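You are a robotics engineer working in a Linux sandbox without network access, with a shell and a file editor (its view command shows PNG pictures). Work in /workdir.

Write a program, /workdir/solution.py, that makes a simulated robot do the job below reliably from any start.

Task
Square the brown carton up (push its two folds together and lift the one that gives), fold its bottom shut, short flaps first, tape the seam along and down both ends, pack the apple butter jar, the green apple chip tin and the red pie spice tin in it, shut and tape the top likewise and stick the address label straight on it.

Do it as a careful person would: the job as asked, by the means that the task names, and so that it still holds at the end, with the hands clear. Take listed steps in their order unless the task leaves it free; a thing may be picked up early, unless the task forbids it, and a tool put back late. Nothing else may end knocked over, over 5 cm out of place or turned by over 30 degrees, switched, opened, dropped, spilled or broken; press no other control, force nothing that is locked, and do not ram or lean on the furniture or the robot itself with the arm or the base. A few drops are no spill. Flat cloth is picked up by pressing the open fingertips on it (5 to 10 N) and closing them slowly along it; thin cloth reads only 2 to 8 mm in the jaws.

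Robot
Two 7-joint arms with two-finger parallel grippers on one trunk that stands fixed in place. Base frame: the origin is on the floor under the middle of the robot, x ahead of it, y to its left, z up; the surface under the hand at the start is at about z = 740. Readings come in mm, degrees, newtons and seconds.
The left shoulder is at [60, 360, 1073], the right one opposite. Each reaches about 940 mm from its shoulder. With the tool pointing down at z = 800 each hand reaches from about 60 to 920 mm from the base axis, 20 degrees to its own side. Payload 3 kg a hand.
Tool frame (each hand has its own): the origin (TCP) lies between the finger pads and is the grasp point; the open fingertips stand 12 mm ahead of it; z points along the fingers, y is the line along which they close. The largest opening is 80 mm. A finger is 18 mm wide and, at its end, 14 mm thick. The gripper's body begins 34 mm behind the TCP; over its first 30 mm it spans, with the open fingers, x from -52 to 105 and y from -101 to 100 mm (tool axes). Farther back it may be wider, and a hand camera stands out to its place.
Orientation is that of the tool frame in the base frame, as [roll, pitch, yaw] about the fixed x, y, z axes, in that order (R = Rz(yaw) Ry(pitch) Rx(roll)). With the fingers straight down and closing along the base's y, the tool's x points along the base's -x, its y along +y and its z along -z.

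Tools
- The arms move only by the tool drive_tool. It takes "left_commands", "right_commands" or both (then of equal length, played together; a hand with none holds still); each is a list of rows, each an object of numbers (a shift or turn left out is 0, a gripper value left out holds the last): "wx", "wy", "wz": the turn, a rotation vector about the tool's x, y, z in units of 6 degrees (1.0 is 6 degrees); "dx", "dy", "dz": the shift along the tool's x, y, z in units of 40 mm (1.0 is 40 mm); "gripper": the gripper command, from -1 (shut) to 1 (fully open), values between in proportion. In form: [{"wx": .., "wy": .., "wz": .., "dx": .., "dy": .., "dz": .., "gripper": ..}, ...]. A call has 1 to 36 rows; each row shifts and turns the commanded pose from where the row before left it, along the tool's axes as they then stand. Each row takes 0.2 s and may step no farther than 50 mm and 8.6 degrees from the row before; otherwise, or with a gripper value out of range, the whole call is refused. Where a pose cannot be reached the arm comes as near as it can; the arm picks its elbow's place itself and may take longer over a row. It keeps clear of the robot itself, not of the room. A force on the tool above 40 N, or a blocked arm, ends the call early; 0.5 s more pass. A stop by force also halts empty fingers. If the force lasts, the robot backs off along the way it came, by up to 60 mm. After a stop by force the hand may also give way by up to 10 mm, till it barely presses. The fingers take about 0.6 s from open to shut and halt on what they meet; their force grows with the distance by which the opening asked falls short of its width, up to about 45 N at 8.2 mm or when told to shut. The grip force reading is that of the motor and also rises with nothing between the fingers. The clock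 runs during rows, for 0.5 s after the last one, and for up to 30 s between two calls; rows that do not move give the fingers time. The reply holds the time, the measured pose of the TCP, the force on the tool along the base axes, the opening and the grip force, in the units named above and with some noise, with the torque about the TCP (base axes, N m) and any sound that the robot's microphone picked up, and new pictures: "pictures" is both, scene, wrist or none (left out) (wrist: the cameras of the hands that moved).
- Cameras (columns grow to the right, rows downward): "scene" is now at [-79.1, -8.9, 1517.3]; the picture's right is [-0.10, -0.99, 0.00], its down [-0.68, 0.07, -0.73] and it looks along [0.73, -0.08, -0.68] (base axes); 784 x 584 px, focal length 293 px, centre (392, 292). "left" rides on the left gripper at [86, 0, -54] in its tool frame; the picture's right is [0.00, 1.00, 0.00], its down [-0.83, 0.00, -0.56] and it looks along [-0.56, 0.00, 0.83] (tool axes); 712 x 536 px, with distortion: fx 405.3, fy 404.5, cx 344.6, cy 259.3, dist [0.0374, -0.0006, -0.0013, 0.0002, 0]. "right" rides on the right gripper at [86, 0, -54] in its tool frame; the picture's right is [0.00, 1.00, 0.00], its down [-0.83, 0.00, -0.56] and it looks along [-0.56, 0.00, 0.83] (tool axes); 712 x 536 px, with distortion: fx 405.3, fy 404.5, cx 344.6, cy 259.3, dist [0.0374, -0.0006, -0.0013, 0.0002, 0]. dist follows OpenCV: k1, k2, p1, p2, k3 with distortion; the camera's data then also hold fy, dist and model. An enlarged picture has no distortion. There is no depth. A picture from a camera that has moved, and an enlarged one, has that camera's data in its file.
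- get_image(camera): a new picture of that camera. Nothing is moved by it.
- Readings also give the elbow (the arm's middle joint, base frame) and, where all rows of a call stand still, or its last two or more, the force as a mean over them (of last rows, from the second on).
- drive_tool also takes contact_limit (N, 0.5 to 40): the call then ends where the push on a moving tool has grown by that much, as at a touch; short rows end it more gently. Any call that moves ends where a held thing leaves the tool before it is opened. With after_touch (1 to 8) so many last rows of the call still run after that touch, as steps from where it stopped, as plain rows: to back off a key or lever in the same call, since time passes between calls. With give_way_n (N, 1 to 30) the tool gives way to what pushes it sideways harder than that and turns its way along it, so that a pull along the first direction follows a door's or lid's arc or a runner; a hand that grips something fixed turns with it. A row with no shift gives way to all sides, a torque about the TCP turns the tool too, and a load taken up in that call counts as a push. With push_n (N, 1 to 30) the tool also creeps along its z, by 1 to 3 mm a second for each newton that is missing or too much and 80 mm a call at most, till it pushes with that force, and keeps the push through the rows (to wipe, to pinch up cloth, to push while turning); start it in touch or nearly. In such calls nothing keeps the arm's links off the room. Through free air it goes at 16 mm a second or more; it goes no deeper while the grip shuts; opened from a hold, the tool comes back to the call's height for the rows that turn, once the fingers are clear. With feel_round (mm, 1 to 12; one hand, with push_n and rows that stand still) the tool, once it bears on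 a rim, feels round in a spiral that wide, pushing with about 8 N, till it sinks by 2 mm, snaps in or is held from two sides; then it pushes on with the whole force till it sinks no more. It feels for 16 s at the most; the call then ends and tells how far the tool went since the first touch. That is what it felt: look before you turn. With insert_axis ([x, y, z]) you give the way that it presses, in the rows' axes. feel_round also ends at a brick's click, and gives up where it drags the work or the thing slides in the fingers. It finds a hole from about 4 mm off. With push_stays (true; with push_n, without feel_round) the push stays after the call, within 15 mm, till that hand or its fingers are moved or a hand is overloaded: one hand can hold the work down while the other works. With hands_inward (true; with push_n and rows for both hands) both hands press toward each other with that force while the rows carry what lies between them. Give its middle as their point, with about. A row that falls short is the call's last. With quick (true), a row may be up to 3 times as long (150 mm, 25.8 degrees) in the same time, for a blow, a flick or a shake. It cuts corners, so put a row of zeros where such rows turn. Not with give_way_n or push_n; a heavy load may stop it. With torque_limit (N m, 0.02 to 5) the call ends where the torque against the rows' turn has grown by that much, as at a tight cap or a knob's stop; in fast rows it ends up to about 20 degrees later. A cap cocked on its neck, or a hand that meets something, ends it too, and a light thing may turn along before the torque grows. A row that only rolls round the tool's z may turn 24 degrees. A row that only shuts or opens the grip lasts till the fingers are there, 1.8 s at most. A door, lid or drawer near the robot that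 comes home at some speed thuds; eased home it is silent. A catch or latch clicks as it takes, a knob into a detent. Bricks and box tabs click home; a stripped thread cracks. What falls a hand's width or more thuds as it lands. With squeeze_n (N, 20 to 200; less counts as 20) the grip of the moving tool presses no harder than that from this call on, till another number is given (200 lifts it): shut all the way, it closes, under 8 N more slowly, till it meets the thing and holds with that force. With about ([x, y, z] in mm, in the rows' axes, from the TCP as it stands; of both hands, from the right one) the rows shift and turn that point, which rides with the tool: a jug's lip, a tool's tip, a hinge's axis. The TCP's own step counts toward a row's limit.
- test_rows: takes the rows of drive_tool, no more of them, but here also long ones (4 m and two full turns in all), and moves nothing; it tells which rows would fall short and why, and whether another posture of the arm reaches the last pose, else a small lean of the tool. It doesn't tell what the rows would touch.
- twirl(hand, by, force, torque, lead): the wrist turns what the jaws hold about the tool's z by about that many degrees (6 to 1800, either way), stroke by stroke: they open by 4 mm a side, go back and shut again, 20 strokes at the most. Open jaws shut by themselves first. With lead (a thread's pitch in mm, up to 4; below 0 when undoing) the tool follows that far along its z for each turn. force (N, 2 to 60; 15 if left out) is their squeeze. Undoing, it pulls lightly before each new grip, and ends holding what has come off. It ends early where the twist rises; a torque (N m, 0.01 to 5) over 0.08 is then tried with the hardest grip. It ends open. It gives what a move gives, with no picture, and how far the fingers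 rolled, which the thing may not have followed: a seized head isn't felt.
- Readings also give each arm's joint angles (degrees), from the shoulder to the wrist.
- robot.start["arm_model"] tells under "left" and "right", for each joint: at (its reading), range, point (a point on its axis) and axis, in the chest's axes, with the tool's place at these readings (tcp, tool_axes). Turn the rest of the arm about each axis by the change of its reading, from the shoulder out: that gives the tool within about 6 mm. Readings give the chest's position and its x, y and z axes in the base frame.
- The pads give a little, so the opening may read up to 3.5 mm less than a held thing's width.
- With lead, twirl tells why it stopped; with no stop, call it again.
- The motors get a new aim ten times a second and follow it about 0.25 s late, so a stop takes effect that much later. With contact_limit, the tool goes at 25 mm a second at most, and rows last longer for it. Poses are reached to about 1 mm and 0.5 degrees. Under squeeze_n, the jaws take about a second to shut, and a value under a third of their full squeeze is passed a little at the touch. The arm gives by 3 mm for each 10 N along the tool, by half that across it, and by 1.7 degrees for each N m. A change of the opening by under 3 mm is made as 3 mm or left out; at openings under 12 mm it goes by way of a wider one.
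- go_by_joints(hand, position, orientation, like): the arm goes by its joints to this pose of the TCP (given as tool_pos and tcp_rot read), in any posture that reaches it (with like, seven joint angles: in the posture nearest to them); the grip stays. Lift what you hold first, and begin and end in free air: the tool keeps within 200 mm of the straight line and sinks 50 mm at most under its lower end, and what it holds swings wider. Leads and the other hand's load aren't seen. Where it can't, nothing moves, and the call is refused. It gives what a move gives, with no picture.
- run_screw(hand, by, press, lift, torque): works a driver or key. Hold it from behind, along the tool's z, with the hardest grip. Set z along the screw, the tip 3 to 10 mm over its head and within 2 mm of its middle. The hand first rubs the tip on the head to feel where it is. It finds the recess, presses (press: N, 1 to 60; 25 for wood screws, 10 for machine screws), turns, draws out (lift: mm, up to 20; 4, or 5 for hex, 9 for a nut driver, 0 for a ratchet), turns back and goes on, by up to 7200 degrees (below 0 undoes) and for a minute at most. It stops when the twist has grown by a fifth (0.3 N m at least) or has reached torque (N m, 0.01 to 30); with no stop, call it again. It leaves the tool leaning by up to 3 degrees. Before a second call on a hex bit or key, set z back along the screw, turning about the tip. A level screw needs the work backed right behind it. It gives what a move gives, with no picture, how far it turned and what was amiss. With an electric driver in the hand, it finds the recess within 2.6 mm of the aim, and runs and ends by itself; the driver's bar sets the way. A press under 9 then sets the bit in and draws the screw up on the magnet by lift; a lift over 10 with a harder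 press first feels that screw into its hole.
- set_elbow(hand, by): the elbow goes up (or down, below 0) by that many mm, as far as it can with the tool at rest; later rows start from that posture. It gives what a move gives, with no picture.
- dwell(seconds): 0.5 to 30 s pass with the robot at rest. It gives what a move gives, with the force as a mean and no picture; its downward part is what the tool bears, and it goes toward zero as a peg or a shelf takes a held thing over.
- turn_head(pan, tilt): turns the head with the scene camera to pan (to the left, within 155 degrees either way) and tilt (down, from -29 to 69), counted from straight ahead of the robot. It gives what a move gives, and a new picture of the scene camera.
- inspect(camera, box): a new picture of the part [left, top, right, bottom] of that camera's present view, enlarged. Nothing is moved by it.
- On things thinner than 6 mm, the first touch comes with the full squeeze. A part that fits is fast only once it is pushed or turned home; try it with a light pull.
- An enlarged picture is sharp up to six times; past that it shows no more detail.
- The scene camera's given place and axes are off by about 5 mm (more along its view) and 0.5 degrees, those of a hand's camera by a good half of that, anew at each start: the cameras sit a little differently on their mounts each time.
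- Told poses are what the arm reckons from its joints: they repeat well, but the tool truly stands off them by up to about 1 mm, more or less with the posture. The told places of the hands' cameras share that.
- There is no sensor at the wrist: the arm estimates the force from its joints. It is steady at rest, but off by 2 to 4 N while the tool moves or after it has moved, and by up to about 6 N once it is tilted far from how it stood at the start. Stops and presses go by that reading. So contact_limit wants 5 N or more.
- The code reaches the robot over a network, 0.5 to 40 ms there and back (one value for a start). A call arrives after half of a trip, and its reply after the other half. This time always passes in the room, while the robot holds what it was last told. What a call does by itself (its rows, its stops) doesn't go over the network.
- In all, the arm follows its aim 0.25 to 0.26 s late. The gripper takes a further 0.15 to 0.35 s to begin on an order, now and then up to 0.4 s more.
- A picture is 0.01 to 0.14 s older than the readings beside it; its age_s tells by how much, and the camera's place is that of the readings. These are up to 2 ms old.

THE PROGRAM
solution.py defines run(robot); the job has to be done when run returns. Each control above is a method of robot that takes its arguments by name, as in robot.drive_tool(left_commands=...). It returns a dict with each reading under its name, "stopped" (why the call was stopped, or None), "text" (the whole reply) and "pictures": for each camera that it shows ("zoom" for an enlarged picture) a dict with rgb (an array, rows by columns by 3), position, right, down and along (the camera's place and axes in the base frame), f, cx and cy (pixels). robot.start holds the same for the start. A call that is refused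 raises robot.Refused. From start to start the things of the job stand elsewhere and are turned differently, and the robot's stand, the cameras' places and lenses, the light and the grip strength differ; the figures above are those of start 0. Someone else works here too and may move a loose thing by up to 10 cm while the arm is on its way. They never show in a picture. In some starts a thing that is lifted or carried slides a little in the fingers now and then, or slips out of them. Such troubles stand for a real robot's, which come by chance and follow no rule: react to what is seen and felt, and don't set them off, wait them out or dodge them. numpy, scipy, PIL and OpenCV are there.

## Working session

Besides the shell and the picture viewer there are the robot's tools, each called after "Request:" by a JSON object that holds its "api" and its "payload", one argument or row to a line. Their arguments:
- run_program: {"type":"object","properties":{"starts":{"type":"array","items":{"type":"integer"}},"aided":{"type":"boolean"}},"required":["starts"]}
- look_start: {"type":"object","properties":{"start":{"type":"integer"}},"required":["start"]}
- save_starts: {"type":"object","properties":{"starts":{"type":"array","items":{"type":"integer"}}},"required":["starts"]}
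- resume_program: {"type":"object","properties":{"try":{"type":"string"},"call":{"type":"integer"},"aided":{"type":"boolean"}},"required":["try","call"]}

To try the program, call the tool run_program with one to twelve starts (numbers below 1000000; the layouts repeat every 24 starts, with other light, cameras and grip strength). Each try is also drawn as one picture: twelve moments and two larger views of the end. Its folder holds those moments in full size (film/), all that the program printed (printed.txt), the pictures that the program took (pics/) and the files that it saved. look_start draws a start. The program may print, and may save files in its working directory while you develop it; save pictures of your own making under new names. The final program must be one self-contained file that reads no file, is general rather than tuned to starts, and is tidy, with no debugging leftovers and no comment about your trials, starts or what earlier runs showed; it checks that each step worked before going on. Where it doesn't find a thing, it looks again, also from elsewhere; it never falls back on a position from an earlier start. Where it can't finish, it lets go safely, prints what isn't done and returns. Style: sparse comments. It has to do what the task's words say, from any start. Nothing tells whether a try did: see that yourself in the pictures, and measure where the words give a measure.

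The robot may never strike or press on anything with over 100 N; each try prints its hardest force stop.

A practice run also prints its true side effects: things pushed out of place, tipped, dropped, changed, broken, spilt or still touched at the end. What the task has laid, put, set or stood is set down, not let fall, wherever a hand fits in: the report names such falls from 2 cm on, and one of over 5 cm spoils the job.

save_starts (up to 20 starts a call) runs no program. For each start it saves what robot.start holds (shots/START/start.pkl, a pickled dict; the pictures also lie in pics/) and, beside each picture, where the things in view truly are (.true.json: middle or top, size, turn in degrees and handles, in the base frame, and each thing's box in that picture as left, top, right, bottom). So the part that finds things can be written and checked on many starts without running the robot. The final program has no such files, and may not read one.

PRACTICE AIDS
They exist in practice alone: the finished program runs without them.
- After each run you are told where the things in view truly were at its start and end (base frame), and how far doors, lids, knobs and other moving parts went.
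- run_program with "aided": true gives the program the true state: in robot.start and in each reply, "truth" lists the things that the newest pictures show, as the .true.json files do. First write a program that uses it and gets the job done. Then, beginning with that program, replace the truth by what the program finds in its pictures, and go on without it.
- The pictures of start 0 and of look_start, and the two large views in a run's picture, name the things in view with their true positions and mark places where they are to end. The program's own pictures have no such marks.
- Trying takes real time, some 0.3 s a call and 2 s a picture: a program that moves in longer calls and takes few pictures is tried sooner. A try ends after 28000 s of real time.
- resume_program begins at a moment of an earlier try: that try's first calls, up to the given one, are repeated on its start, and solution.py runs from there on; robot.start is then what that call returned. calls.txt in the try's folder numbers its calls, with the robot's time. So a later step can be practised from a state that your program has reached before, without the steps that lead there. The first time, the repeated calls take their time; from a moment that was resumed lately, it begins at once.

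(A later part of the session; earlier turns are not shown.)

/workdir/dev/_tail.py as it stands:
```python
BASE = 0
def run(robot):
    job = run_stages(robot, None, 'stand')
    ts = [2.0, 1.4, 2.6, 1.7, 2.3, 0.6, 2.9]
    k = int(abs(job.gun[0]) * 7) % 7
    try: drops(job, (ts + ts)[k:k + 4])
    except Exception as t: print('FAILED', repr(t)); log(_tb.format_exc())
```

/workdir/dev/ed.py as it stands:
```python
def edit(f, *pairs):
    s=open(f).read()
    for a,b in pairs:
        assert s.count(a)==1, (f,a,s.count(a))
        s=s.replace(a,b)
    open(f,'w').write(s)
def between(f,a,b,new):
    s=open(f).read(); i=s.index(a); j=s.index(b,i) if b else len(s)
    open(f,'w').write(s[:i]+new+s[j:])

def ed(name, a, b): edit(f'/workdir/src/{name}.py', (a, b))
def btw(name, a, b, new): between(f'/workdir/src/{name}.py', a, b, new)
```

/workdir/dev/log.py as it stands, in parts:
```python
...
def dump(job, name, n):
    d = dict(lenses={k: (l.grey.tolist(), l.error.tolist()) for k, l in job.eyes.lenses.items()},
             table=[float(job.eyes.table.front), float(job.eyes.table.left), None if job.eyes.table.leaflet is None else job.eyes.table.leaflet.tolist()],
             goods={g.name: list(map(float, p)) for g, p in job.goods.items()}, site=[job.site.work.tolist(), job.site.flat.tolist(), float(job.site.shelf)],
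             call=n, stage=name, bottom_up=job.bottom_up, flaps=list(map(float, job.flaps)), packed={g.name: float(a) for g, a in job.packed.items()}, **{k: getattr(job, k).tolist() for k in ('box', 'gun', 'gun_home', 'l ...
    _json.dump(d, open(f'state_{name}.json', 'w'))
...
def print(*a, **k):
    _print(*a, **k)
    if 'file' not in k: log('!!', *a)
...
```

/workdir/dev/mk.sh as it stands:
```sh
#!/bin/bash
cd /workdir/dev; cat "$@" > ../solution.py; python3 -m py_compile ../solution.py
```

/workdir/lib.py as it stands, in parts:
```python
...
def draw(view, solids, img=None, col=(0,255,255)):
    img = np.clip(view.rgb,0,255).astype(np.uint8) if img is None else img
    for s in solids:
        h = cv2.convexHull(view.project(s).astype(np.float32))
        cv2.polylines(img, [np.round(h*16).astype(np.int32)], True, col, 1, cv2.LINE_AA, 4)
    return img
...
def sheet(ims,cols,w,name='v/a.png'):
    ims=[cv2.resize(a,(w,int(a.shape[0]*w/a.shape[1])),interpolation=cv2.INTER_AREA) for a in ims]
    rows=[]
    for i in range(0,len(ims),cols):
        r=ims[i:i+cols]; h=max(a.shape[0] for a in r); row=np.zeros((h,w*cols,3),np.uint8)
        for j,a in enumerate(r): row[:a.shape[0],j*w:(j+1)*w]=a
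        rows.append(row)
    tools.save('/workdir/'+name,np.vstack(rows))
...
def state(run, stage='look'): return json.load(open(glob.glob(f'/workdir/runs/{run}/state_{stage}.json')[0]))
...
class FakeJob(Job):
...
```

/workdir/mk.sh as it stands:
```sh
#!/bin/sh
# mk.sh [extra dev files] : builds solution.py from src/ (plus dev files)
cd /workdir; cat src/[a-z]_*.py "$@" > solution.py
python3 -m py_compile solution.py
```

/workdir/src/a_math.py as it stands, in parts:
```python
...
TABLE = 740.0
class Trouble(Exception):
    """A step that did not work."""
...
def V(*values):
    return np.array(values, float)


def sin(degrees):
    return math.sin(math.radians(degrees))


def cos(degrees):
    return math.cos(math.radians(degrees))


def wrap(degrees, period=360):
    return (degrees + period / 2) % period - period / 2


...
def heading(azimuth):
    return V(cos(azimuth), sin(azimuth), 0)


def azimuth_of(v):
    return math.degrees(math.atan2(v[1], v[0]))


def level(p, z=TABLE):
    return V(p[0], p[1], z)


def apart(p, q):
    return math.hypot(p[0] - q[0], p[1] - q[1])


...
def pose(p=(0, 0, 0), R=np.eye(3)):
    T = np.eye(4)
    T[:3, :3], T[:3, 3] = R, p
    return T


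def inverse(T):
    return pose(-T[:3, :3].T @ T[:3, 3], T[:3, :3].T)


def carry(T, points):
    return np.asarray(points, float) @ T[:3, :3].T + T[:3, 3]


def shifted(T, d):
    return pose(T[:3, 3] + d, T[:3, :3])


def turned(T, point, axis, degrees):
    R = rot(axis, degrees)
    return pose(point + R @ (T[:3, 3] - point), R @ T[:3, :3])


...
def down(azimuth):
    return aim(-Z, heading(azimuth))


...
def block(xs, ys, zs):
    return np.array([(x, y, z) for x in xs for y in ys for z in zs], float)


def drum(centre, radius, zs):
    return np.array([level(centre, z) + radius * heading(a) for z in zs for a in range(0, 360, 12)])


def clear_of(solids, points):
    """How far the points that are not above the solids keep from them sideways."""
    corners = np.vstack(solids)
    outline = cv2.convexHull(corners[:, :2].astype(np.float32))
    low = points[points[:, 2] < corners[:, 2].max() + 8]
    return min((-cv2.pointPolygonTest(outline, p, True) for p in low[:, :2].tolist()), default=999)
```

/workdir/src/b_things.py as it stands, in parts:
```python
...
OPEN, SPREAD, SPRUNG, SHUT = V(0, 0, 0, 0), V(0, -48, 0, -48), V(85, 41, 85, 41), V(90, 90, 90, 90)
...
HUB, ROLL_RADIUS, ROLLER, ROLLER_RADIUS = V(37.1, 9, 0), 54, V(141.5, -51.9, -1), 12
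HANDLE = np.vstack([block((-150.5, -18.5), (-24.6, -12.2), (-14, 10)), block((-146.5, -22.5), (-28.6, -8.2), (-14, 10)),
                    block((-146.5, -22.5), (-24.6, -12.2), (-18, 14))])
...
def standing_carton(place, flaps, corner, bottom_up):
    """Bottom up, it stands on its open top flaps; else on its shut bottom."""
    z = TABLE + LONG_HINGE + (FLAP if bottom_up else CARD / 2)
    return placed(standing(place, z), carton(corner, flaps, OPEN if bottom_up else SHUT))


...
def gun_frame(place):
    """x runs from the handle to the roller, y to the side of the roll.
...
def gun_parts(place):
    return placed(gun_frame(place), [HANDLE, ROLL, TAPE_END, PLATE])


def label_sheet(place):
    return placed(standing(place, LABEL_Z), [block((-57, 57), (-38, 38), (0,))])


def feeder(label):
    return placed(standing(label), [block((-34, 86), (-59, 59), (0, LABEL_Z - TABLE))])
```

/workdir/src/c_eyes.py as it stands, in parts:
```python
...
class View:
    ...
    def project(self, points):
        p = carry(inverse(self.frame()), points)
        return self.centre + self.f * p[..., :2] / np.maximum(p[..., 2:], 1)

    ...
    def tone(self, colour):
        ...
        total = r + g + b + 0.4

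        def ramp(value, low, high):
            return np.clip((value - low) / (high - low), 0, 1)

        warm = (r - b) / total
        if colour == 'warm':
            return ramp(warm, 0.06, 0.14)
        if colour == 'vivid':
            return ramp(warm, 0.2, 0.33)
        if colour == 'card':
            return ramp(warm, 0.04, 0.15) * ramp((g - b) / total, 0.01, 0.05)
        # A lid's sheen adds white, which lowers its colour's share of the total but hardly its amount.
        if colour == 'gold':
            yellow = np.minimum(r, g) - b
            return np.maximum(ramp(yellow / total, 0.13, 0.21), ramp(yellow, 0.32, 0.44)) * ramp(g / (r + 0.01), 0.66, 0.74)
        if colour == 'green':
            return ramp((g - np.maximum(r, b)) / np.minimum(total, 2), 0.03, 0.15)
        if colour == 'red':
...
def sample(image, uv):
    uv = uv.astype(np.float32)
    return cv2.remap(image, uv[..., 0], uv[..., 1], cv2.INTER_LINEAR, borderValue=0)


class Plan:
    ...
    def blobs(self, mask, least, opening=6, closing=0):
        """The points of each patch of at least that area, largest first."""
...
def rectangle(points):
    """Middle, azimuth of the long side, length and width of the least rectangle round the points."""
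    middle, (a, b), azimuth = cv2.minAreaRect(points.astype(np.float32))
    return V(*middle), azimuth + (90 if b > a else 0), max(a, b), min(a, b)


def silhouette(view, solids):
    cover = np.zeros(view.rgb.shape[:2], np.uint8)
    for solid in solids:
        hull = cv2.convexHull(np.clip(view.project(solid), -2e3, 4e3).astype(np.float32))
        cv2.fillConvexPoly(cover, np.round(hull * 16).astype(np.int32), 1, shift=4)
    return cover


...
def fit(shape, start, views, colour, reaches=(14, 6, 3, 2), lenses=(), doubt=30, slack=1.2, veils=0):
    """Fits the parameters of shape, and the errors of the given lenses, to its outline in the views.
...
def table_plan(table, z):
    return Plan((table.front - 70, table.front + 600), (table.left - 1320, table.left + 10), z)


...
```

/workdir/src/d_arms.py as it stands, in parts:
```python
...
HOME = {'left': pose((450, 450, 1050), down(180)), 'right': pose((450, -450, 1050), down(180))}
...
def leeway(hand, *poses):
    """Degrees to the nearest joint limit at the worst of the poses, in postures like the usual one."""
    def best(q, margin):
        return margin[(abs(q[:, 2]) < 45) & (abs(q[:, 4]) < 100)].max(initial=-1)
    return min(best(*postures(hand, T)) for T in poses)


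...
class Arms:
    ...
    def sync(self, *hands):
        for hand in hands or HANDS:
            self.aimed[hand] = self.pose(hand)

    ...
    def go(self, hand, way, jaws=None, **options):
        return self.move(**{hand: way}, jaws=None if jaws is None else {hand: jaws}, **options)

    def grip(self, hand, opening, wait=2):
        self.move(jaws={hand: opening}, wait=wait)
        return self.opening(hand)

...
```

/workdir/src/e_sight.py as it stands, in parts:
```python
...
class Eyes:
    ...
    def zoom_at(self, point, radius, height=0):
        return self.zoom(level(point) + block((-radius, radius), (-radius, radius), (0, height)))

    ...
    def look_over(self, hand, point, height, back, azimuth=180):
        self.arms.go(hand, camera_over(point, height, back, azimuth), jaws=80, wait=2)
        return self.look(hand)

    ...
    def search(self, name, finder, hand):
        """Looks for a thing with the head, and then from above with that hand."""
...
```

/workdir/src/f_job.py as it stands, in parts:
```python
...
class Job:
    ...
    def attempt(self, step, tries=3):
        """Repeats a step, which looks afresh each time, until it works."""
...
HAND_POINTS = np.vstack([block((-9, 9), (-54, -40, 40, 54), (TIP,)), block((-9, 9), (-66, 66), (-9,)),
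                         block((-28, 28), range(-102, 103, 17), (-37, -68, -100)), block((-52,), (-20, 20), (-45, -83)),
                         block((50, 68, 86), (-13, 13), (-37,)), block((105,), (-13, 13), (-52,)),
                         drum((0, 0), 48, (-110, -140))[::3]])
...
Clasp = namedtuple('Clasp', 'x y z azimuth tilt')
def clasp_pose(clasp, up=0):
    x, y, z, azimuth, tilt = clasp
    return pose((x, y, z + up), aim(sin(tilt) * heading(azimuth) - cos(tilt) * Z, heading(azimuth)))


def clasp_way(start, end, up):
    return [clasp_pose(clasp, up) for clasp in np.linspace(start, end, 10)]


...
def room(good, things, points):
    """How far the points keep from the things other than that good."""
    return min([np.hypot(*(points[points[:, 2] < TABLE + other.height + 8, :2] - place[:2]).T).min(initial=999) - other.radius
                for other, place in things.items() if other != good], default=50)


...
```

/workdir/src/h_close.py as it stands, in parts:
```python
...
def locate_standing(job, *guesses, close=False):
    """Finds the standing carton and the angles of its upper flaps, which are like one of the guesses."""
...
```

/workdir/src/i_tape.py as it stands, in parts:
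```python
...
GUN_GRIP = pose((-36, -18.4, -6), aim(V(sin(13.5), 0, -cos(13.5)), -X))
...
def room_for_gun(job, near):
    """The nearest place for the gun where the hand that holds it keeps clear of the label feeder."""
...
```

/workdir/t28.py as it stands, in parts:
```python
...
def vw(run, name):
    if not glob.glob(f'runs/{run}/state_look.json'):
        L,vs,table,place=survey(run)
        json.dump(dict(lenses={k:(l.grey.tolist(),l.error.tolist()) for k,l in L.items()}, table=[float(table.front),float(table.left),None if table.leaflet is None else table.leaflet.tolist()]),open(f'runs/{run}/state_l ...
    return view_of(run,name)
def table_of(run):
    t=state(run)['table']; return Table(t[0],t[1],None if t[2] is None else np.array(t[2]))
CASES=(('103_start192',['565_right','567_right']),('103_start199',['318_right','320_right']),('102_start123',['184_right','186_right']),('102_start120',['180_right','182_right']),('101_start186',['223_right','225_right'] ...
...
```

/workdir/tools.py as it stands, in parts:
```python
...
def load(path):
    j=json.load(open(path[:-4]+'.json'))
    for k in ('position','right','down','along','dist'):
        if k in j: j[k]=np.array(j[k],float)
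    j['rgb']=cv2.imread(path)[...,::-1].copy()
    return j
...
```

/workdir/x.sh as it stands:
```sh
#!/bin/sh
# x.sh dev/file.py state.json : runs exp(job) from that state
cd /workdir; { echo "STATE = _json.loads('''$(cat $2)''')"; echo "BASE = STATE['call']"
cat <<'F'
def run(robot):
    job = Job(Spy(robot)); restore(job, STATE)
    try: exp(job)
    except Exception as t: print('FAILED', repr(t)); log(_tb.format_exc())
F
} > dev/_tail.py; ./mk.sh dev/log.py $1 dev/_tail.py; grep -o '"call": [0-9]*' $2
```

View /workdir/v/a.png

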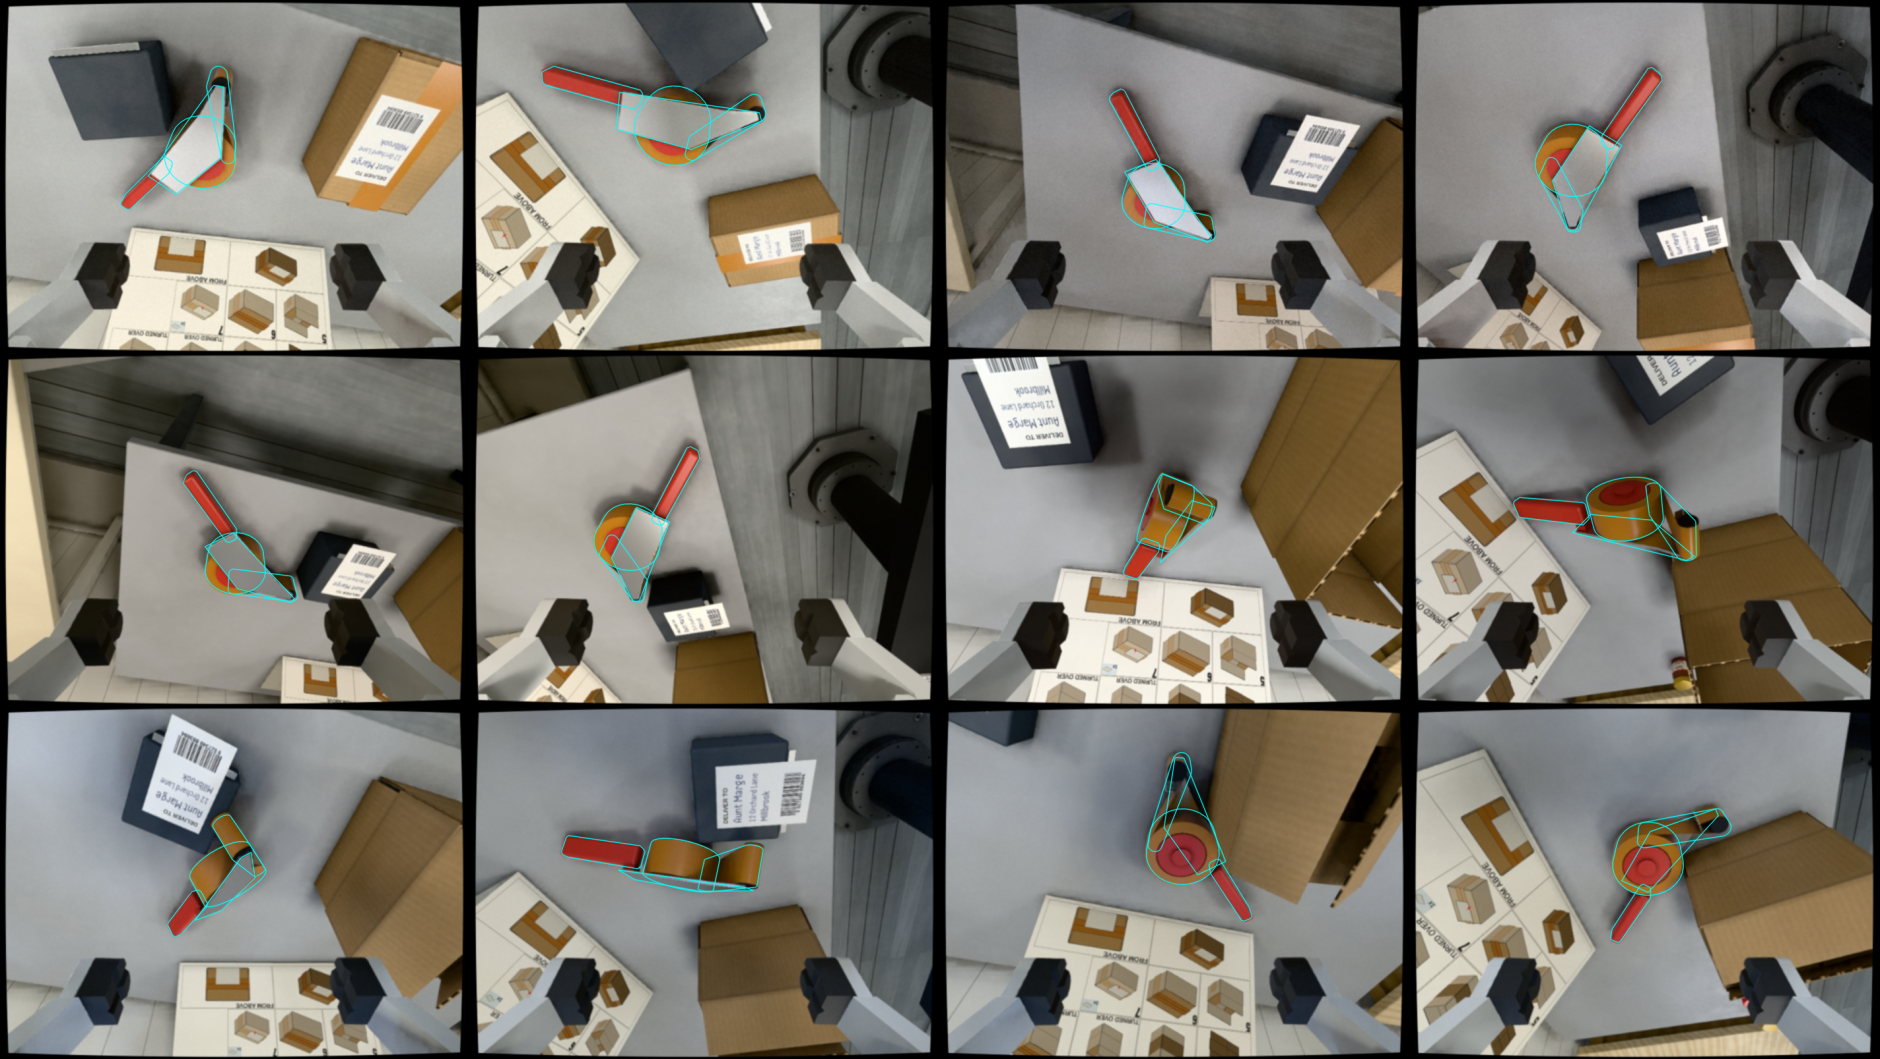

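```bash
cd /workdir && cat > src/i_tape_fallen.py <<'E'


# ---------------------------------------------------------------- a fallen tape gun

PLATE_DOWN, PLATE_UP, ON_EDGE, TOPPLING = (0, 90), (4, -90), (22, 0), (15, 58)  # rise and lean

# Held at one end, with the jaws closing along axis, the gun hangs; it is laid down by trailing its other end.
Hold = namedtuple('Hold', 'point axis width tail stances')
HOLDS = (Hold(V(-135, -18.4, -2), Y, 20, ROLLER, [PLATE_DOWN]), Hold(ROLLER, Z, 53, V(-150, -18.4, -2), [ON_EDGE, TOPPLING]))


def at_home(place, home):
    return apart(place, home) < 160 and abs(wrap(place[2] - home[2])) < 50


def gun_at_hand(job):
    """Finds the gun. If it has fallen over or far from its place, it is fetched back first."""
    home = job.gun if job.gun_home is None else job.gun_home
    for _ in range(4):
        with contextlib.suppress(Trouble):
            place = job.eyes.search('tape gun', find_gun, 'right')
            if at_home(place, home):
                return place
        fetch_gun(job, *plan_fetching(job, sight_fallen_gun(job), home))
    raise Trouble('the tape gun could not be fetched back')


def sight_fallen_gun(job):
    def gun_in(view, table):
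        plan = table_plan(table, TABLE + 40)
        tone = view.tone('vivid') * (1 - silhouette(view, [np.vstack(job.standing_carton())]))
        middles = [blob.mean(0) for blob in plan.blobs(sample(tone, view.project(plan.points)) > 0.5, 1500, 12, 30)]
        return next((p for p in middles if all(apart(p, good) > 70 for good in job.goods.values())), None)

    locate_standing(job, job.flaps, SPRUNG, SHUT)
    x, y = job.eyes.search('tape gun', gun_in, 'right')
    views = [job.eyes.look_over('right', (min(x, 790), y), 400, 200, azimuth) for azimuth in (195, 255)]
    job.arms.home()
    place = find_fallen_gun(views, job.eyes.table)
    if place is None:
        raise Trouble('it is not clear how the tape gun lies')
    return place


def find_fallen_gun(views, table):
    """Tries every way in which it can rest about the red bars that may be its handle."""
    def match(place, view):
        *coloured, plate = gun_parts(place)
        filled = view.tone('vivid')[silhouette(view, coloured) > silhouette(view, [plate])]
        return fit(gun_parts, place, [view], 'vivid', (3,), doubt=1, slack=2, veils=1)[1] * filled.sum() / (filled.size + 1)

    plan, places = table_plan(table, TABLE + 30), []
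    bars = [rectangle(blob) for view in views for blob in plan.blobs(plan.tone(view, 'red') > 0.5, 1000, 8)[:3]]
    stances = (PLATE_DOWN, PLATE_UP, ON_EDGE, (18, 35), (18, -35), (-10, 0))
    for (middle, azimuth, length, width), turn, stance in itertools.product(bars, (0, 180), stances):
        if length > 1.5 * width:
            hub = middle - carry(gun_frame(V(0, 0, azimuth + turn, *stance)), HANDLE).mean(0)[:2]
            places.append(fit(gun_parts, V(*hub, azimuth + turn, *stance), views, 'vivid', (35, 20, 12, 6, 3, 2),
                              doubt=V(30, 30, 30, 3, 3), veils=1)[0])
    rated = [(np.mean([match(place, view) for view in views]), place) for place in places]
    share, place = max(rated, key=lambda r: r[0], default=(0, None))
    return place if share > 0.3 else None


def gun_clasp(place, hold, side, tilt):
    """The clasp, whose fingers tilt toward the gun's other end, and its pose when it leans with the gun."""
    frame = gun_frame(place)
    point, tail = carry(frame, [hold.point, hold.tail])
    jaws = side * frame[:3, :3] @ hold.axis
    azimuth = (azimuth_of(jaws) + 35) % 360 + 55
    clasp = Clasp(*point[:2], max(point[2], TABLE + 21), azimuth, tilt * np.sign(heading(azimuth) @ (tail - point)))
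    return clasp, turned(clasp_pose(clasp), V(*clasp[:3]), heading(azimuth), -math.degrees(math.asin(jaws[2])))


def unhindered(job, poses, held=()):
    """Whether the right hand reaches these poses while it and what it holds keep clear of all things."""
    points = np.vstack([*(carry(T, HAND_POINTS) for T in poses), *held])
    if points[:, 2].min() < TABLE - 2 or room(None, job.goods, points) < 8 or leeway('right', *poses) < 5:
        return False
    things, leaflet = [job.standing_carton(), feeder(job.label) + label_sheet(job.label)], job.eyes.table.leaflet
    if leaflet is not None:
        things += [[level(p, TABLE + z) + (z - 40) / 3 * X for p in leaflet] for z in (40, 100, 180, 270)]
    return all(clear_of(thing, points) > 8 for thing in things)


def gun_landings(job, home, hold, side):
    """Ways to lay the hanging gun down on its plate, the nearest to its own place first."""
    table, home = job.eyes.table, room_for_gun(job, home)
    spots = [p for p in home + block(range(-120, 61, 30), range(-120, 121, 30), (-40, -20, 0, 20, 40))
             if at_home(p, home) and p[0] > table.front + 60 and p[1] > table.left - 1240]
    for spot in sorted(spots, key=lambda p: apart(p, home) + abs(p[2] - home[2])):
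        hub = carry(gun_frame(spot), HUB) + (len(hold.stances) - 1) * 45 * heading(spot[2] + 90)
        places = [V(*hub[:2], spot[2], *stance) for stance in hold.stances]
        end, tail = gun_clasp(places[0], hold, side, 0)[0], carry(gun_frame(places[0]), hold.tail)
        trail, rise = level(tail - end[:3], 0) * 1.12, (TABLE + 310 - end.z) * Z
        start = Clasp(*end[:3] + trail + rise, end.azimuth, 30 * np.sign(heading(end.azimuth) @ trail))
        way = [clasp_pose((*end[:3] + (1 - cos(a)) * trail + sin(a) * rise, end.azimuth, start.tilt * sin(a))) for a in range(90, -1, -15)]
        way += [gun_clasp(place, hold, side, 0)[1] for place in places[1:]]
        swept = [part for place in (*places, spot) for part in gun_parts(place)]
        if unhindered(job, way, swept) and unhindered(job, [gun_frame(spot) @ GUN_GRIP]):
            yield start, way


def plan_fetching(job, place, home):
    """The hold, and the hand's ways to the gun, on with it through the air and down."""
    gun = np.vstack([*gun_parts(place), carry(gun_frame(place), block(range(-140, -20, 8), (-28, -8), (-18, 14)))])
    for tilt, hold, side in itertools.product((0, 20, -20, 40), HOLDS, (1, -1)):
        start, T = gun_clasp(place, hold, side, tilt)
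        x, y, z = carry(inverse(T), gun).T
        approach = clasp_way(Clasp(*HOME['right'][:3, 3], 180, 0), start._replace(z=1020), 0) + [shifted(T, -60 * T[:3, 2]), T]
        if abs(T[2, 1]) > 0.78 or ((z < -38) & (abs(x - 26) < 78) & (abs(y) < 104)).any() or not unhindered(job, approach[-3:]):
            continue
        for (end, landing), up in itertools.product(itertools.islice(gun_landings(job, home, hold, side), 8), (10, 100)):
            way = clasp_way(start._replace(z=end.z), end, up)
            hanging = [drum(U[:3, 3], 60, U[2, 3] - V(300, 200, 100))[::3] for U in way[2:]]
            if unhindered(job, way, hanging):
                return hold, approach, way, landing
    raise Trouble('the tape gun has fallen where the hand cannot get at it')


def fetch_gun(job, hold, approach, way, landing):
    arms, opening = job.arms, min(hold.width + 36, 80)
    arms.go('right', approach[:-1], jaws=opening)
    if arms.go('right', approach[-1], step=10, wait=1, contact_limit=9):
        raise Trouble('the fingers struck the tape gun')
    if abs(arms.grip('right', 0) - hold.width) > 8:
        raise Trouble('the fingers missed the tape gun')
    arms.go('right', way, step=20, turn=6)
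    arms.go('right', landing, step=12, turn=5, wait=1)
    arms.grip('right', opening)
    arms.go('right', shifted(landing[-1], -60 * landing[-1][:3, 2]), step=8)
E
cat > t30.py <<'E'
from t28 import vw, table_of, CASES
from lib import *
class E: pass
def job_for(run, box, label, home, bottom_up, flaps):
    job=FakeJob(box,bottom_up); job.eyes=E(); job.eyes.table=table_of(run); job.flaps=flaps; job.goods={}; job.label=V(*label); job.gun_home=job.gun=V(*home); return job
def from_state(run, st, box, bottom_up=True, flaps=SPRUNG):
    d=state(st); return job_for(run, box, d['label'], d['gun'], bottom_up, flaps)
J={'103_start192':lambda r: from_state(r,'102_start120',(610,9,1),False,SHUT),
   '103_start199':lambda r: from_state(r,'102_start127',(615,29,0)),
   '102_start123':lambda r: from_state(r,r,state(r,'stand')['box']),
   '102_start120':lambda r: from_state(r,r,(605,17,4)),
   '101_start186':lambda r: from_state(r,'099_start186',state('099_start186','fold1')['box']),
   '100_start186':lambda r: from_state(r,'099_start186',state('099_start186','fold1')['box'])}
if __name__=='__main__':
  for run,ns in CASES:
    vs=[vw(run,n) for n in ns]; t=time.time(); p=find_fallen_gun(vs,table_of(run)); job=J[run](run); print(run,p,'%.1f s'%(time.time()-t),'home',job.gun_home, 'label',job.label)
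    if p is None: continue
    t=time.time()
    try:
        h,a,w,l=plan_fetching(job,p,job.gun_home); print('   hold',h.width,'pick',a[-1][:3,3],a[-1][:3,2]*10,a[-1][:3,0]*10,'z',w[0][2,3],'land',l[0][:3,3],l[-1][:3,3],l[-1][:3,0]*10,'%.1f s'%(time.time()-t))
    except Trouble as e: print('   ',e,'%.1f s'%(time.time()-t))
E
python3 t30.py
```

```text
103_start192 None 1.7 s home [ 733.  -524.9   -6.9] label [ 626.4 -369.6   19. ]
103_start199 [ 736.4 -360.4   39.2    6.8  -92.2] 2.3 s home [ 789.6 -339.    -0.9] label [ 580.8 -166.1    3.7]
   hold 20 pick [ 586.5 -447.1  761. ] [ 2.9  1.9 -9.4] [7.2 6.  3.4] z 1150.0 land [ 903.5 -397.5 1050. ] [ 594.4 -355.3  766. ] [-10.    0.1   0. ] 0.3 s
102_start123 [ 671.2 -433.    46.3    4.2  -89.4] 3.0 s home [ 729.8 -376.1   10.4] label [ 600.5 -240.    -0.1]
   hold 20 pick [ 532.7 -538.3  761. ] [ -0.1   0.1 -10. ] [-6.9 -7.2  0. ] z 1060.0 land [ 911.7 -414.6 1050. ] [ 600.3 -433.5  766. ] [9.8 1.8 0. ] 0.3 s
102_start120 [ 746.2 -177.   172.2   21.    -1.6] 2.2 s home [ 733.  -524.9   -6.9] label [ 626.4 -369.6   19. ]
   hold 53 pick [ 671.2 -167.5  889. ] [  0.    0.3 -10. ] [ 9.9 -1.5  0. ] z 1150.0 land [ 478.2 -433.2 1050. ] [ 729.6 -617.1  848.1] [-10.    0.8  -0. ] 1.4 s
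101_start186 [ 699.1 -234.7  165.5   16.5  -51.7] 1.4 s home [ 812.8 -395.1   -0.4] label [ 568.4 -320.8  -10.8]
    the tape gun has fallen where the hand cannot get at it 0.0 s
100_start186 None 1.5 s home [ 812.8 -395.1   -0.4] label [ 568.4 -320.8  -10.8]
```

```bash
cd /workdir && cat > t31.py <<'E'
from t28 import vw, table_of, CASES
from lib import *
import lib
src=open('src/i_tape_fallen.py').read()
i=src.index('def find_fallen_gun'); j=src.index('def gun_clasp')
exec(src[i:j].replace("    share, place = max(rated","    return sorted(rated,key=lambda r:-r[0]), match\n    share, place = max(rated"))
ims=[]
for run,ns in CASES:
    vs=[vw(run,n) for n in ns]; R,match=find_fallen_gun(vs,table_of(run)); print(run)
    seen=[]
    for s,p in R:
        if all(apart(p,q)>25 or abs(wrap(p[2]-q[2]))>20 or abs(p[4]-q[4])>40 for q in seen):
            seen.append(p); print('  %.2f'%s,p,['%.2f'%match(p,v) for v in vs])
        if len(seen)>2: break
    if run in('103_start192','100_start186'):
        ims+=[draw(v,gun_parts(R[0][1]),(np.dstack([v.tone('vivid')]*3)*200).astype(np.uint8)) for v in vs]
sheet(ims,4,470)
E
python3 t31.py
```

```text
103_start192
  0.25 [ 730.6 -234.2  151.5    8.3  -93.4] ['0.16', '0.35']
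  0.15 [ 927.5 -419.9  325.5    8.7  -86.9] ['0.02', '0.28']
  0.14 [ 959.4 -373.   326.3    6.3   93.7] ['0.02', '0.26']
103_start199
  0.44 [ 736.4 -360.4   39.2    6.8  -92.2] ['0.33', '0.55']
  0.13 [ 544.8 -519.9  220.     3.7   91. ] ['0.07', '0.18']
  0.11 [ 732.7 -358.2   36.8   23.8  -48.7] ['0.06', '0.15']
102_start123
  0.50 [ 671.2 -433.    46.3    4.2  -89.4] ['0.49', '0.51']
  0.08 [ 632.6 -395.6   45.8    3.4   94.1] ['0.10', '0.06']
  0.08 [ 582.6 -543.1  229.4   -1.7  -77.1] ['0.09', '0.06']
102_start120
  0.63 [ 746.2 -177.   172.2   21.    -1.6] ['0.55', '0.70']
  0.42 [ 759.1 -153.2  169.2   24.5  -33.1] ['0.50', '0.33']
  0.31 [ 747.7 -150.6  154.6    3.7   91.3] ['0.15', '0.48']
101_start186
  0.54 [ 699.1 -234.7  165.5   16.5  -51.7] ['0.47', '0.61']
  0.15 [ 677.4 -255.2  154.7   -5.4   93.9] ['0.09', '0.21']
  0.12 [ 919.6 -360.2  339.    -4.4  -96.6] ['0.08', '0.16']
100_start186
  0.26 [751.4 -43.5 227.5   2.7  83. ] ['0.14', '0.39']
  0.24 [759.3 -39.5 233.8  17.6  35.9] ['0.21', '0.27']
  0.16 [732.2 -53.  236.3  17.   -4.4] ['0.09', '0.24']
```

View /workdir/v/a.png

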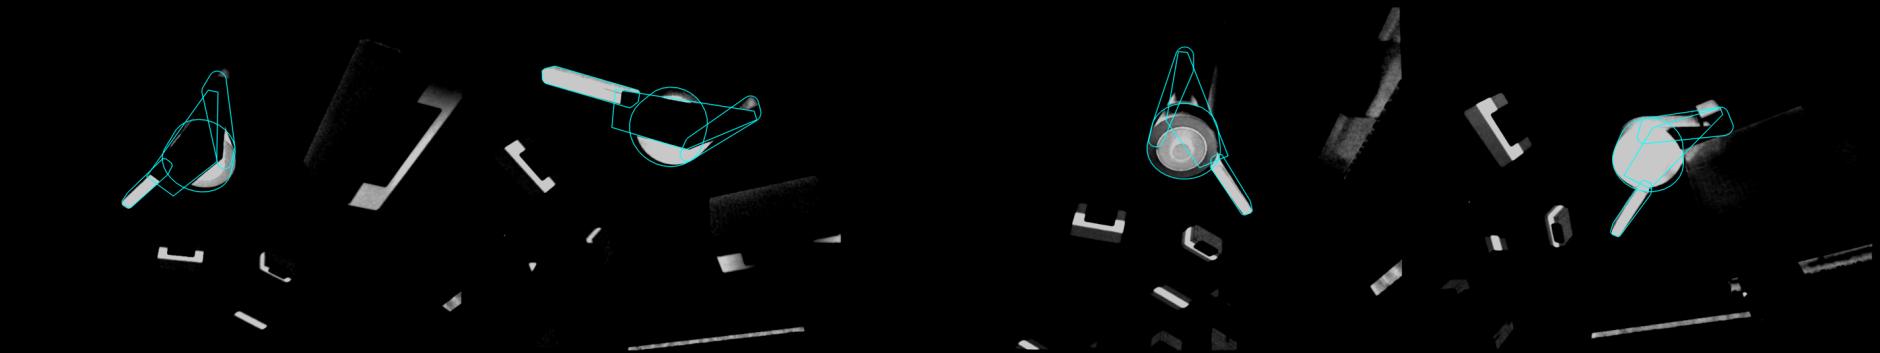

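```bash
cd /workdir/dev && python3 - <<'E'
from ed import *
btw('i_tape_fallen','def sight_fallen_gun','def gun_clasp','''def sight_fallen_gun(job):
    def red_in(view, table):
        plan = table_plan(table, TABLE + 40)
        tone = view.tone('red') * (1 - silhouette(view, [np.vstack(job.standing_carton())]))
        middles = [blob.mean(0) for blob in plan.blobs(sample(tone, view.project(plan.points)) > 0.5, 600, 8, 60)]
        return next((p for p in middles if all(apart(p, good) > 70 for good in job.goods.values())), None)

    locate_standing(job, job.flaps, SPRUNG, SHUT)
    x, y = job.eyes.search('tape gun', red_in, 'right')
    views = [job.eyes.look_over('right', (min(x, 790), y), 400, 200, azimuth) for azimuth in (195, 255)]
    job.arms.home()
    place = find_fallen_gun(views, job.eyes.table, np.vstack(job.standing_carton()))
    if place is None:
        raise Trouble('it is not clear how the tape gun lies')
    return place


def find_fallen_gun(views, table, box):
    """Tries every way in which it can rest about the red bars that may be its handle."""
    def shape(place):
        return [*gun_parts(place), box]

    def match(place, view):
        inside = view.tone('warm')[silhouette(view, shape(place)[:-2]) > silhouette(view, shape(place)[-2:])]
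        return fit(shape, place, [view], 'warm', (3,), doubt=1, slack=2, veils=2)[1] * inside.sum() / (inside.size + 1)

    plan, places = table_plan(table, TABLE + 30), []
    bars = [rectangle(blob) for view in views for blob in plan.blobs(plan.tone(view, 'red') > 0.5, 1000, 8)[:3]]
    stances = (PLATE_DOWN, PLATE_UP, ON_EDGE, (18, 35), (18, -35), (-10, 0))
    for (middle, azimuth, length, width), turn, stance in itertools.product(bars, (0, 180), stances):
        if length > 1.5 * width:
            hub = middle - carry(gun_frame(V(0, 0, azimuth + turn, *stance)), HANDLE).mean(0)[:2]
            start = V(*hub, azimuth + turn, *stance)
            places.append(fit(shape, start, views, 'warm', (35, 20, 12, 6, 3, 2), doubt=V(30, 30, 30, 3, 3), veils=2)[0])
    rated = [(np.mean([match(place, view) for view in views]), place) for place in places]
    share, place = max(rated, key=lambda r: r[0], default=(0, None))
    return place if share > 0.3 else None


''')
ed('c_eyes','''        if colour == 'vivid':
            return ramp(warm, 0.2, 0.33)
''','')
E
cd /workdir && sed -i 's/find_fallen_gun(vs,table_of(run))/find_fallen_gun(vs,table_of(run),np.vstack(J[run](run).standing_carton()))/; s/vivid/warm/' t30.py t31.py && sed -i 's/^import lib/from t30 import J/' t31.py && python3 t31.py
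```

```text
103_start192
  0.63 [ 725.6 -230.1  149.1    2.3  -88.8] ['0.65', '0.61']
  0.17 [ 926.4 -419.9  325.8    5.6  -91.8] ['0.06', '0.29']
  0.15 [ 956.7 -372.   327.5    1.7   89.6] ['0.04', '0.26']
103_start199
  0.67 [ 737.6 -361.2   38.4    5.1  -91. ] ['0.66', '0.69']
  0.14 [ 547.4 -517.   220.2    4.8   92.4] ['0.07', '0.22']
  0.12 [ 627.1 -454.9  221.1   -3.7  -81. ] ['0.10', '0.15']
102_start123
  0.76 [ 670.4 -436.5   45.8    3.8  -92.8] ['0.79', '0.73']
  0.15 [ 664.6 -435.6   44.8   21.7  -51.4] ['0.11', '0.18']
  0.14 [ 570.7 -552.   229.8   -4.3  -80.2] ['0.12', '0.17']
102_start120
  0.83 [ 746.4 -178.1  172.3   20.4    0.3] ['0.86', '0.79']
  0.30 [ 746.1 -154.1  154.8    1.1   93.2] ['0.15', '0.46']
  0.22 [ 977.2 -229.   336.6  -16.8   87.2] ['0.29', '0.14']
101_start186
  0.79 [ 696.2 -239.3  166.1   15.7  -46.7] ['0.87', '0.72']
  0.17 [ 692.4 -240.   144.4   -4.6   -7.1] ['0.08', '0.26']
  0.12 [ 677.  -267.6  161.9   -1.8   92.4] ['0.07', '0.17']
100_start186
  0.68 [754.9 -47.1 228.9  -1.8  91.5] ['0.61', '0.76']
  0.36 [752.  -62.5 232.3  11.3  43.5] ['0.06', '0.67']
  0.24 [722.6  -7.6 228.8  27.5 -34.4] ['0.36', '0.11']
```

View /workdir/v/a.png

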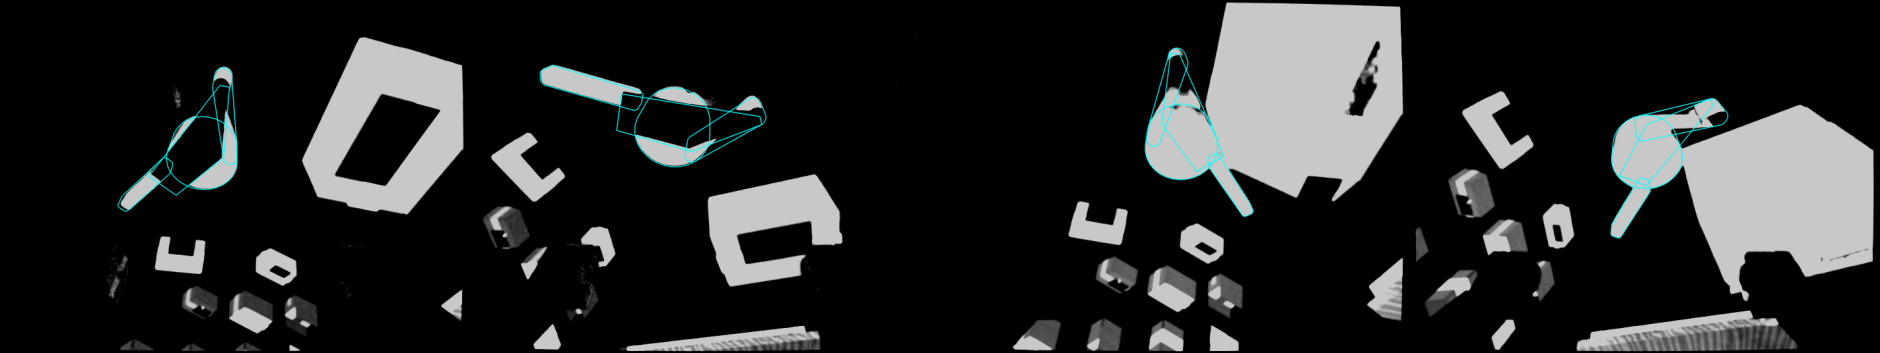

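```bash
cd /workdir && sed -i 's/return place if share > 0.3 else None/return place if share > 0.45 else None/' src/i_tape_fallen.py && python3 t30.py; sed -i "s/^_wrap('sight_fallen_gun').*/_wrap('sight_fallen_gun'); _wrap('plan_fetching', lambda a, r: (r[0].width, r[1][-1][:3, 3], r[1][-1][:3, 2] * 10, r[2][0][2, 3], r[3][-1][:3, 3]))/" dev/log.py
cat > dev/x41.py <<'E'
_fetch = fetch_gun
def fetch_gun(job, hold, approach, way, landing):
    arms, opening = job.arms, min(hold.width + 36, 80)
    snap = lambda: job.eyes.zoom_at(arms.pose('right')[:3, 3], 250, 350)
    arms.go('right', approach[:-1], jaws=opening)
    if arms.go('right', approach[-1], step=10, wait=1, contact_limit=9): raise Trouble('the fingers struck the tape gun')
    if abs(arms.grip('right', 0) - hold.width) > 8: raise Trouble('the fingers missed the tape gun')
    snap()
    arms.go('right', way[:1], step=20, turn=6); snap()
    arms.go('right', way[1:], step=20, turn=6); snap()
    arms.go('right', landing[:3], step=12, turn=5, wait=1); snap()
    arms.go('right', landing[3:5], step=12, turn=5, wait=1); snap()
    arms.go('right', landing[5:], step=12, turn=5, wait=1); snap()
    arms.grip('right', opening)
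    arms.go('right', shifted(landing[-1], -60 * landing[-1][:3, 2]), step=8); snap()
def exp(job):
    job.arms.sync(); job.arms.home()
    job.attempt(locate_gun, 2); print('recovered', job.gun, job.gun - job.gun_home if job.gun_home is not None else '')
    job.attempt(return_gun) if job.gun_home is not None else None
E
tail -3 runs/102_start123/calls.txt; python3 - <<'E'
import json
d=json.load(open('/workdir/runs/102_start123/state_stand.json')); d['gun_home']=d['gun']; json.dump(d,open('/workdir/dev/s_123.json','w'))
E
./x.sh dev/x41.py dev/s_123.json; grep -n "slip\|drop" runs/102_start123/log.txt | head; grep -n "drop_gun" runs/102_start123/log.txt | cut -c1-120
```

```text
103_start192 [ 725.6 -230.1  149.1    2.3  -88.8] 1.5 s home [ 733.  -524.9   -6.9] label [ 626.4 -369.6   19. ]
   hold 20 pick [ 859.2 -341.9  764.7] [ 2.8 -1.9 -9.4] [ 8.1 -4.8  3.4] z 1060.0 land [ 899.7 -636.5 1050. ] [ 596.8 -561.9  766. ] [ 9.9 -1.2  0. ] 0.4 s
103_start199 [ 737.6 -361.2   38.4    5.1  -91. ] 2.1 s home [ 789.6 -339.    -0.9] label [ 580.8 -166.1    3.7]
   hold 20 pick [ 586.1 -446.3  761. ] [ 2.8  2.  -9.4] [7.3 5.9 3.4] z 1150.0 land [ 903.5 -397.5 1050. ] [ 594.4 -355.3  766. ] [-10.    0.1   0. ] 0.3 s
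102_start123 [ 670.4 -436.5   45.8    3.8  -92.8] 2.8 s home [ 729.8 -376.1   10.4] label [ 600.5 -240.    -0.1]
   hold 20 pick [ 530.9 -540.5  761. ] [  0.3  -0.3 -10. ] [-7.  -7.1 -0. ] z 1060.0 land [ 911.7 -414.6 1050. ] [ 600.3 -433.5  766. ] [9.8 1.8 0. ] 0.3 s
102_start120 [ 746.4 -178.1  172.3   20.4    0.3] 2.2 s home [ 733.  -524.9   -6.9] label [ 626.4 -369.6   19. ]
   hold 53 pick [ 670.6 -166.5  887.6] [ -0.  -0. -10.] [ 9.9 -1.3  0. ] z 1150.0 land [ 478.2 -433.2 1050. ] [ 729.6 -617.1  848.1] [-10.    0.8  -0. ] 1.5 s
101_start186 [ 696.2 -239.3  166.1   15.7  -46.7] 1.4 s home [ 812.8 -395.1   -0.4] label [ 568.4 -320.8  -10.8]
    the tape gun has fallen where the hand cannot get at it 0.0 s
100_start186 [754.9 -47.1 228.9  -1.8  91.5] 1.3 s home [ 812.8 -395.1   -0.4] label [ 568.4 -320.8  -10.8]
    the tape gun has fallen where the hand cannot get at it 0.0 s
156 283.6 s drive_tool
157 283.6 s get_image
158 286.4 s drive_tool
"call": 101
179:122 [240.8] drive drop_gun:2234>take_gun:1483 |r p697.3,-413.3,882.1 F-1.1,-1.0,-4.7 o22.0 g29 q7,26,-12,117,19,26,-29 
180:123 [242.8] drive drops:2245>drop_gun:2238 |r p658.0,-403.7,943.9 F-1.5,-1.5,-4.4 o22.0 g29 q11,14,-15,125,14,29,-24 
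181:124 [245.5] drive drops:2245>drop_gun:2239 |r p657.2,-405.1,944.1 F-0.7,-2.0,-0.4 o60.0 g0 q10,14,-15,125,14,29,-25 heard: thud
182:125 [247.8] drive drop_gun:2242>home:726 |r p449.4,-449.2,1049.3 F0.0,-0.2,0.1 o60.0 g0 q6,-26,-18,147,-10,57,-5 
233:!! drop 0.6 LOST it is not clear how the tape gun lies
179:122 [240.8] drive drop_gun:2234>take_gun:1483 |r p697.3,-413.3,882.1 F-1.1,-1.0,-4.7 o22.0 g29 q7,26,-12,117,19,26,-
180:123 [242.8] drive drops:2245>drop_gun:2238 |r p658.0,-403.7,943.9 F-1.5,-1.5,-4.4 o22.0 g29 q11,14,-15,125,14,29,-24
181:124 [245.5] drive drops:2245>drop_gun:2239 |r p657.2,-405.1,944.1 F-0.7,-2.0,-0.4 o60.0 g0 q10,14,-15,125,14,29,-25 
182:125 [247.8] drive drop_gun:2242>home:726 |r p449.4,-449.2,1049.3 F0.0,-0.2,0.1 o60.0 g0 q6,-26,-18,147,-10,57,-5 
```

Request:
{"api": "resume_program", "payload": {
  "try": "102_start123",
  "call": 125,
  "aided": true
}}

```text
start 123: the program ran to its end; ended at 332 s after 51 calls; force stops 0; side effects: none; picture: runs/104_start123/film.png
truly, at the start (base frame, mm): brown carton middle [680.0, 110.0, 742.0], turned -90.0 degrees; apple butter jar middle [656.0, 328.0, 773.0], turned -22.0 degrees; brown carton inside top [635.0, 110.0, 813.0], turned -90.0 degrees; green apple chip tin middle [789.0, 412.0, 775.0], turned -95.0 degrees; red pie spice tin middle [800.0, 318.0, 767.0], turned -48.0 degrees; address label middle [600.0, -240.0, 815.0], turned -90.0 degrees; label feeder middle [626.0, -240.0, 777.0], turned -90.0 degrees; brown carton back wall middle [680.0, -30.0, 751.0], turned to 178.0 degrees (shut 90.0, open 0.0); brown carton back top flap middle [766.0, -30.0, 751.0], turned to 0.0 degrees (shut 90.0, open 0.0); brown carton right bottom flap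 middle [598.0, -60.0, 744.0], turned to -0.0 degrees (shut 90.0, open 0.0); brown carton back bottom flap middle [594.0, -30.0, 751.0], turned to 0.0 degrees (shut 90.0, open 0.0); red tape gun middle [729.0, -376.0, 769.0], turned 10.0 degrees; brown carton left bottom flap middle [598.0, 140.0, 748.0], turned to 0.0 degrees (shut 90.0, open 0.0); brown carton front top flap middle [766.0, 110.0, 742.0], turned to 0.0 degrees (shut 90.0, open 0.0); brown carton front bottom flap middle [594.0, 110.0, 742.0], turned to 0.0 degrees (shut 90.0, open 0.0); brown carton left wall middle [680.0, 140.0, 748.0], turned to 2.0 degrees (shut 90.0, open 0.0)
truly, at the end (base frame, mm): brown carton middle [603.0, -61.0, 861.0], turned 1.0 degrees; apple butter jar middle [659.0, 460.0, 773.0], turned -22.0 degrees; brown carton inside top [602.0, 10.0, 906.0], turned 1.0 degrees; green apple chip tin middle [556.0, 459.0, 775.0], turned -65.0 degrees; red pie spice tin middle [557.0, 559.0, 767.0], turned -109.0 degrees; address label middle [600.0, -240.0, 815.0], turned -90.0 degrees; label feeder middle [626.0, -240.0, 777.0], turned -90.0 degrees; brown carton back bottom flap middle [608.0, 82.0, 948.0], turned to -0.1 degrees (shut 90.0, open 0.0); red tape gun middle [730.0, -377.0, 769.0], turned 10.0 degrees; brown carton front bottom flap middle [603.0, -61.0, 948.0], turned to 0.0 degrees (shut 90.0, open 0.0); brown carton back wall middle [608.0, 82.0, 861.0], turned to 93.1 degrees (shut 90.0, open 0.0)
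truly, parts that move: brown carton back wall turns from 90 (shut) to 0 (open) degrees: 178 at the start, 45 to 178 on the way, 93.1 at the end; brown carton back top flap turns from 90 (shut) to 0 (open) degrees: 0 at the start, 0 to 0 on the way, 0 at the end; brown carton right bottom flap turns from 90 (shut) to 0 (open) degrees: -0 at the start, -0 to -0 on the way, 0 at the end; brown carton back bottom flap turns from 90 (shut) to 0 (open) degrees: 0 at the start, -13 to 0 on the way, -0.1 at the end; brown carton left bottom flap turns from 90 (shut) to 0 (open) degrees: 0 at the start, 0 to 0 on the way, -0 at the end; brown carton front top flap turns from 90 (shut) to 0 (open) degrees: 0 at the start, 0 to 2 on the way, 1.2 at the end; brown carton front bottom flap turns from 90 (shut) to 0 (open) degrees: 0 at the start, 0 to 0 on the way, 0 at the end; brown carton left wall turns from 90 (shut) to 0 (open) degrees: 2 at the start, 2 to 135 on the way, 86.9 at the end
recovered [ 739.3 -390.    10.6] [  9.6 -13.9   0.3]
```

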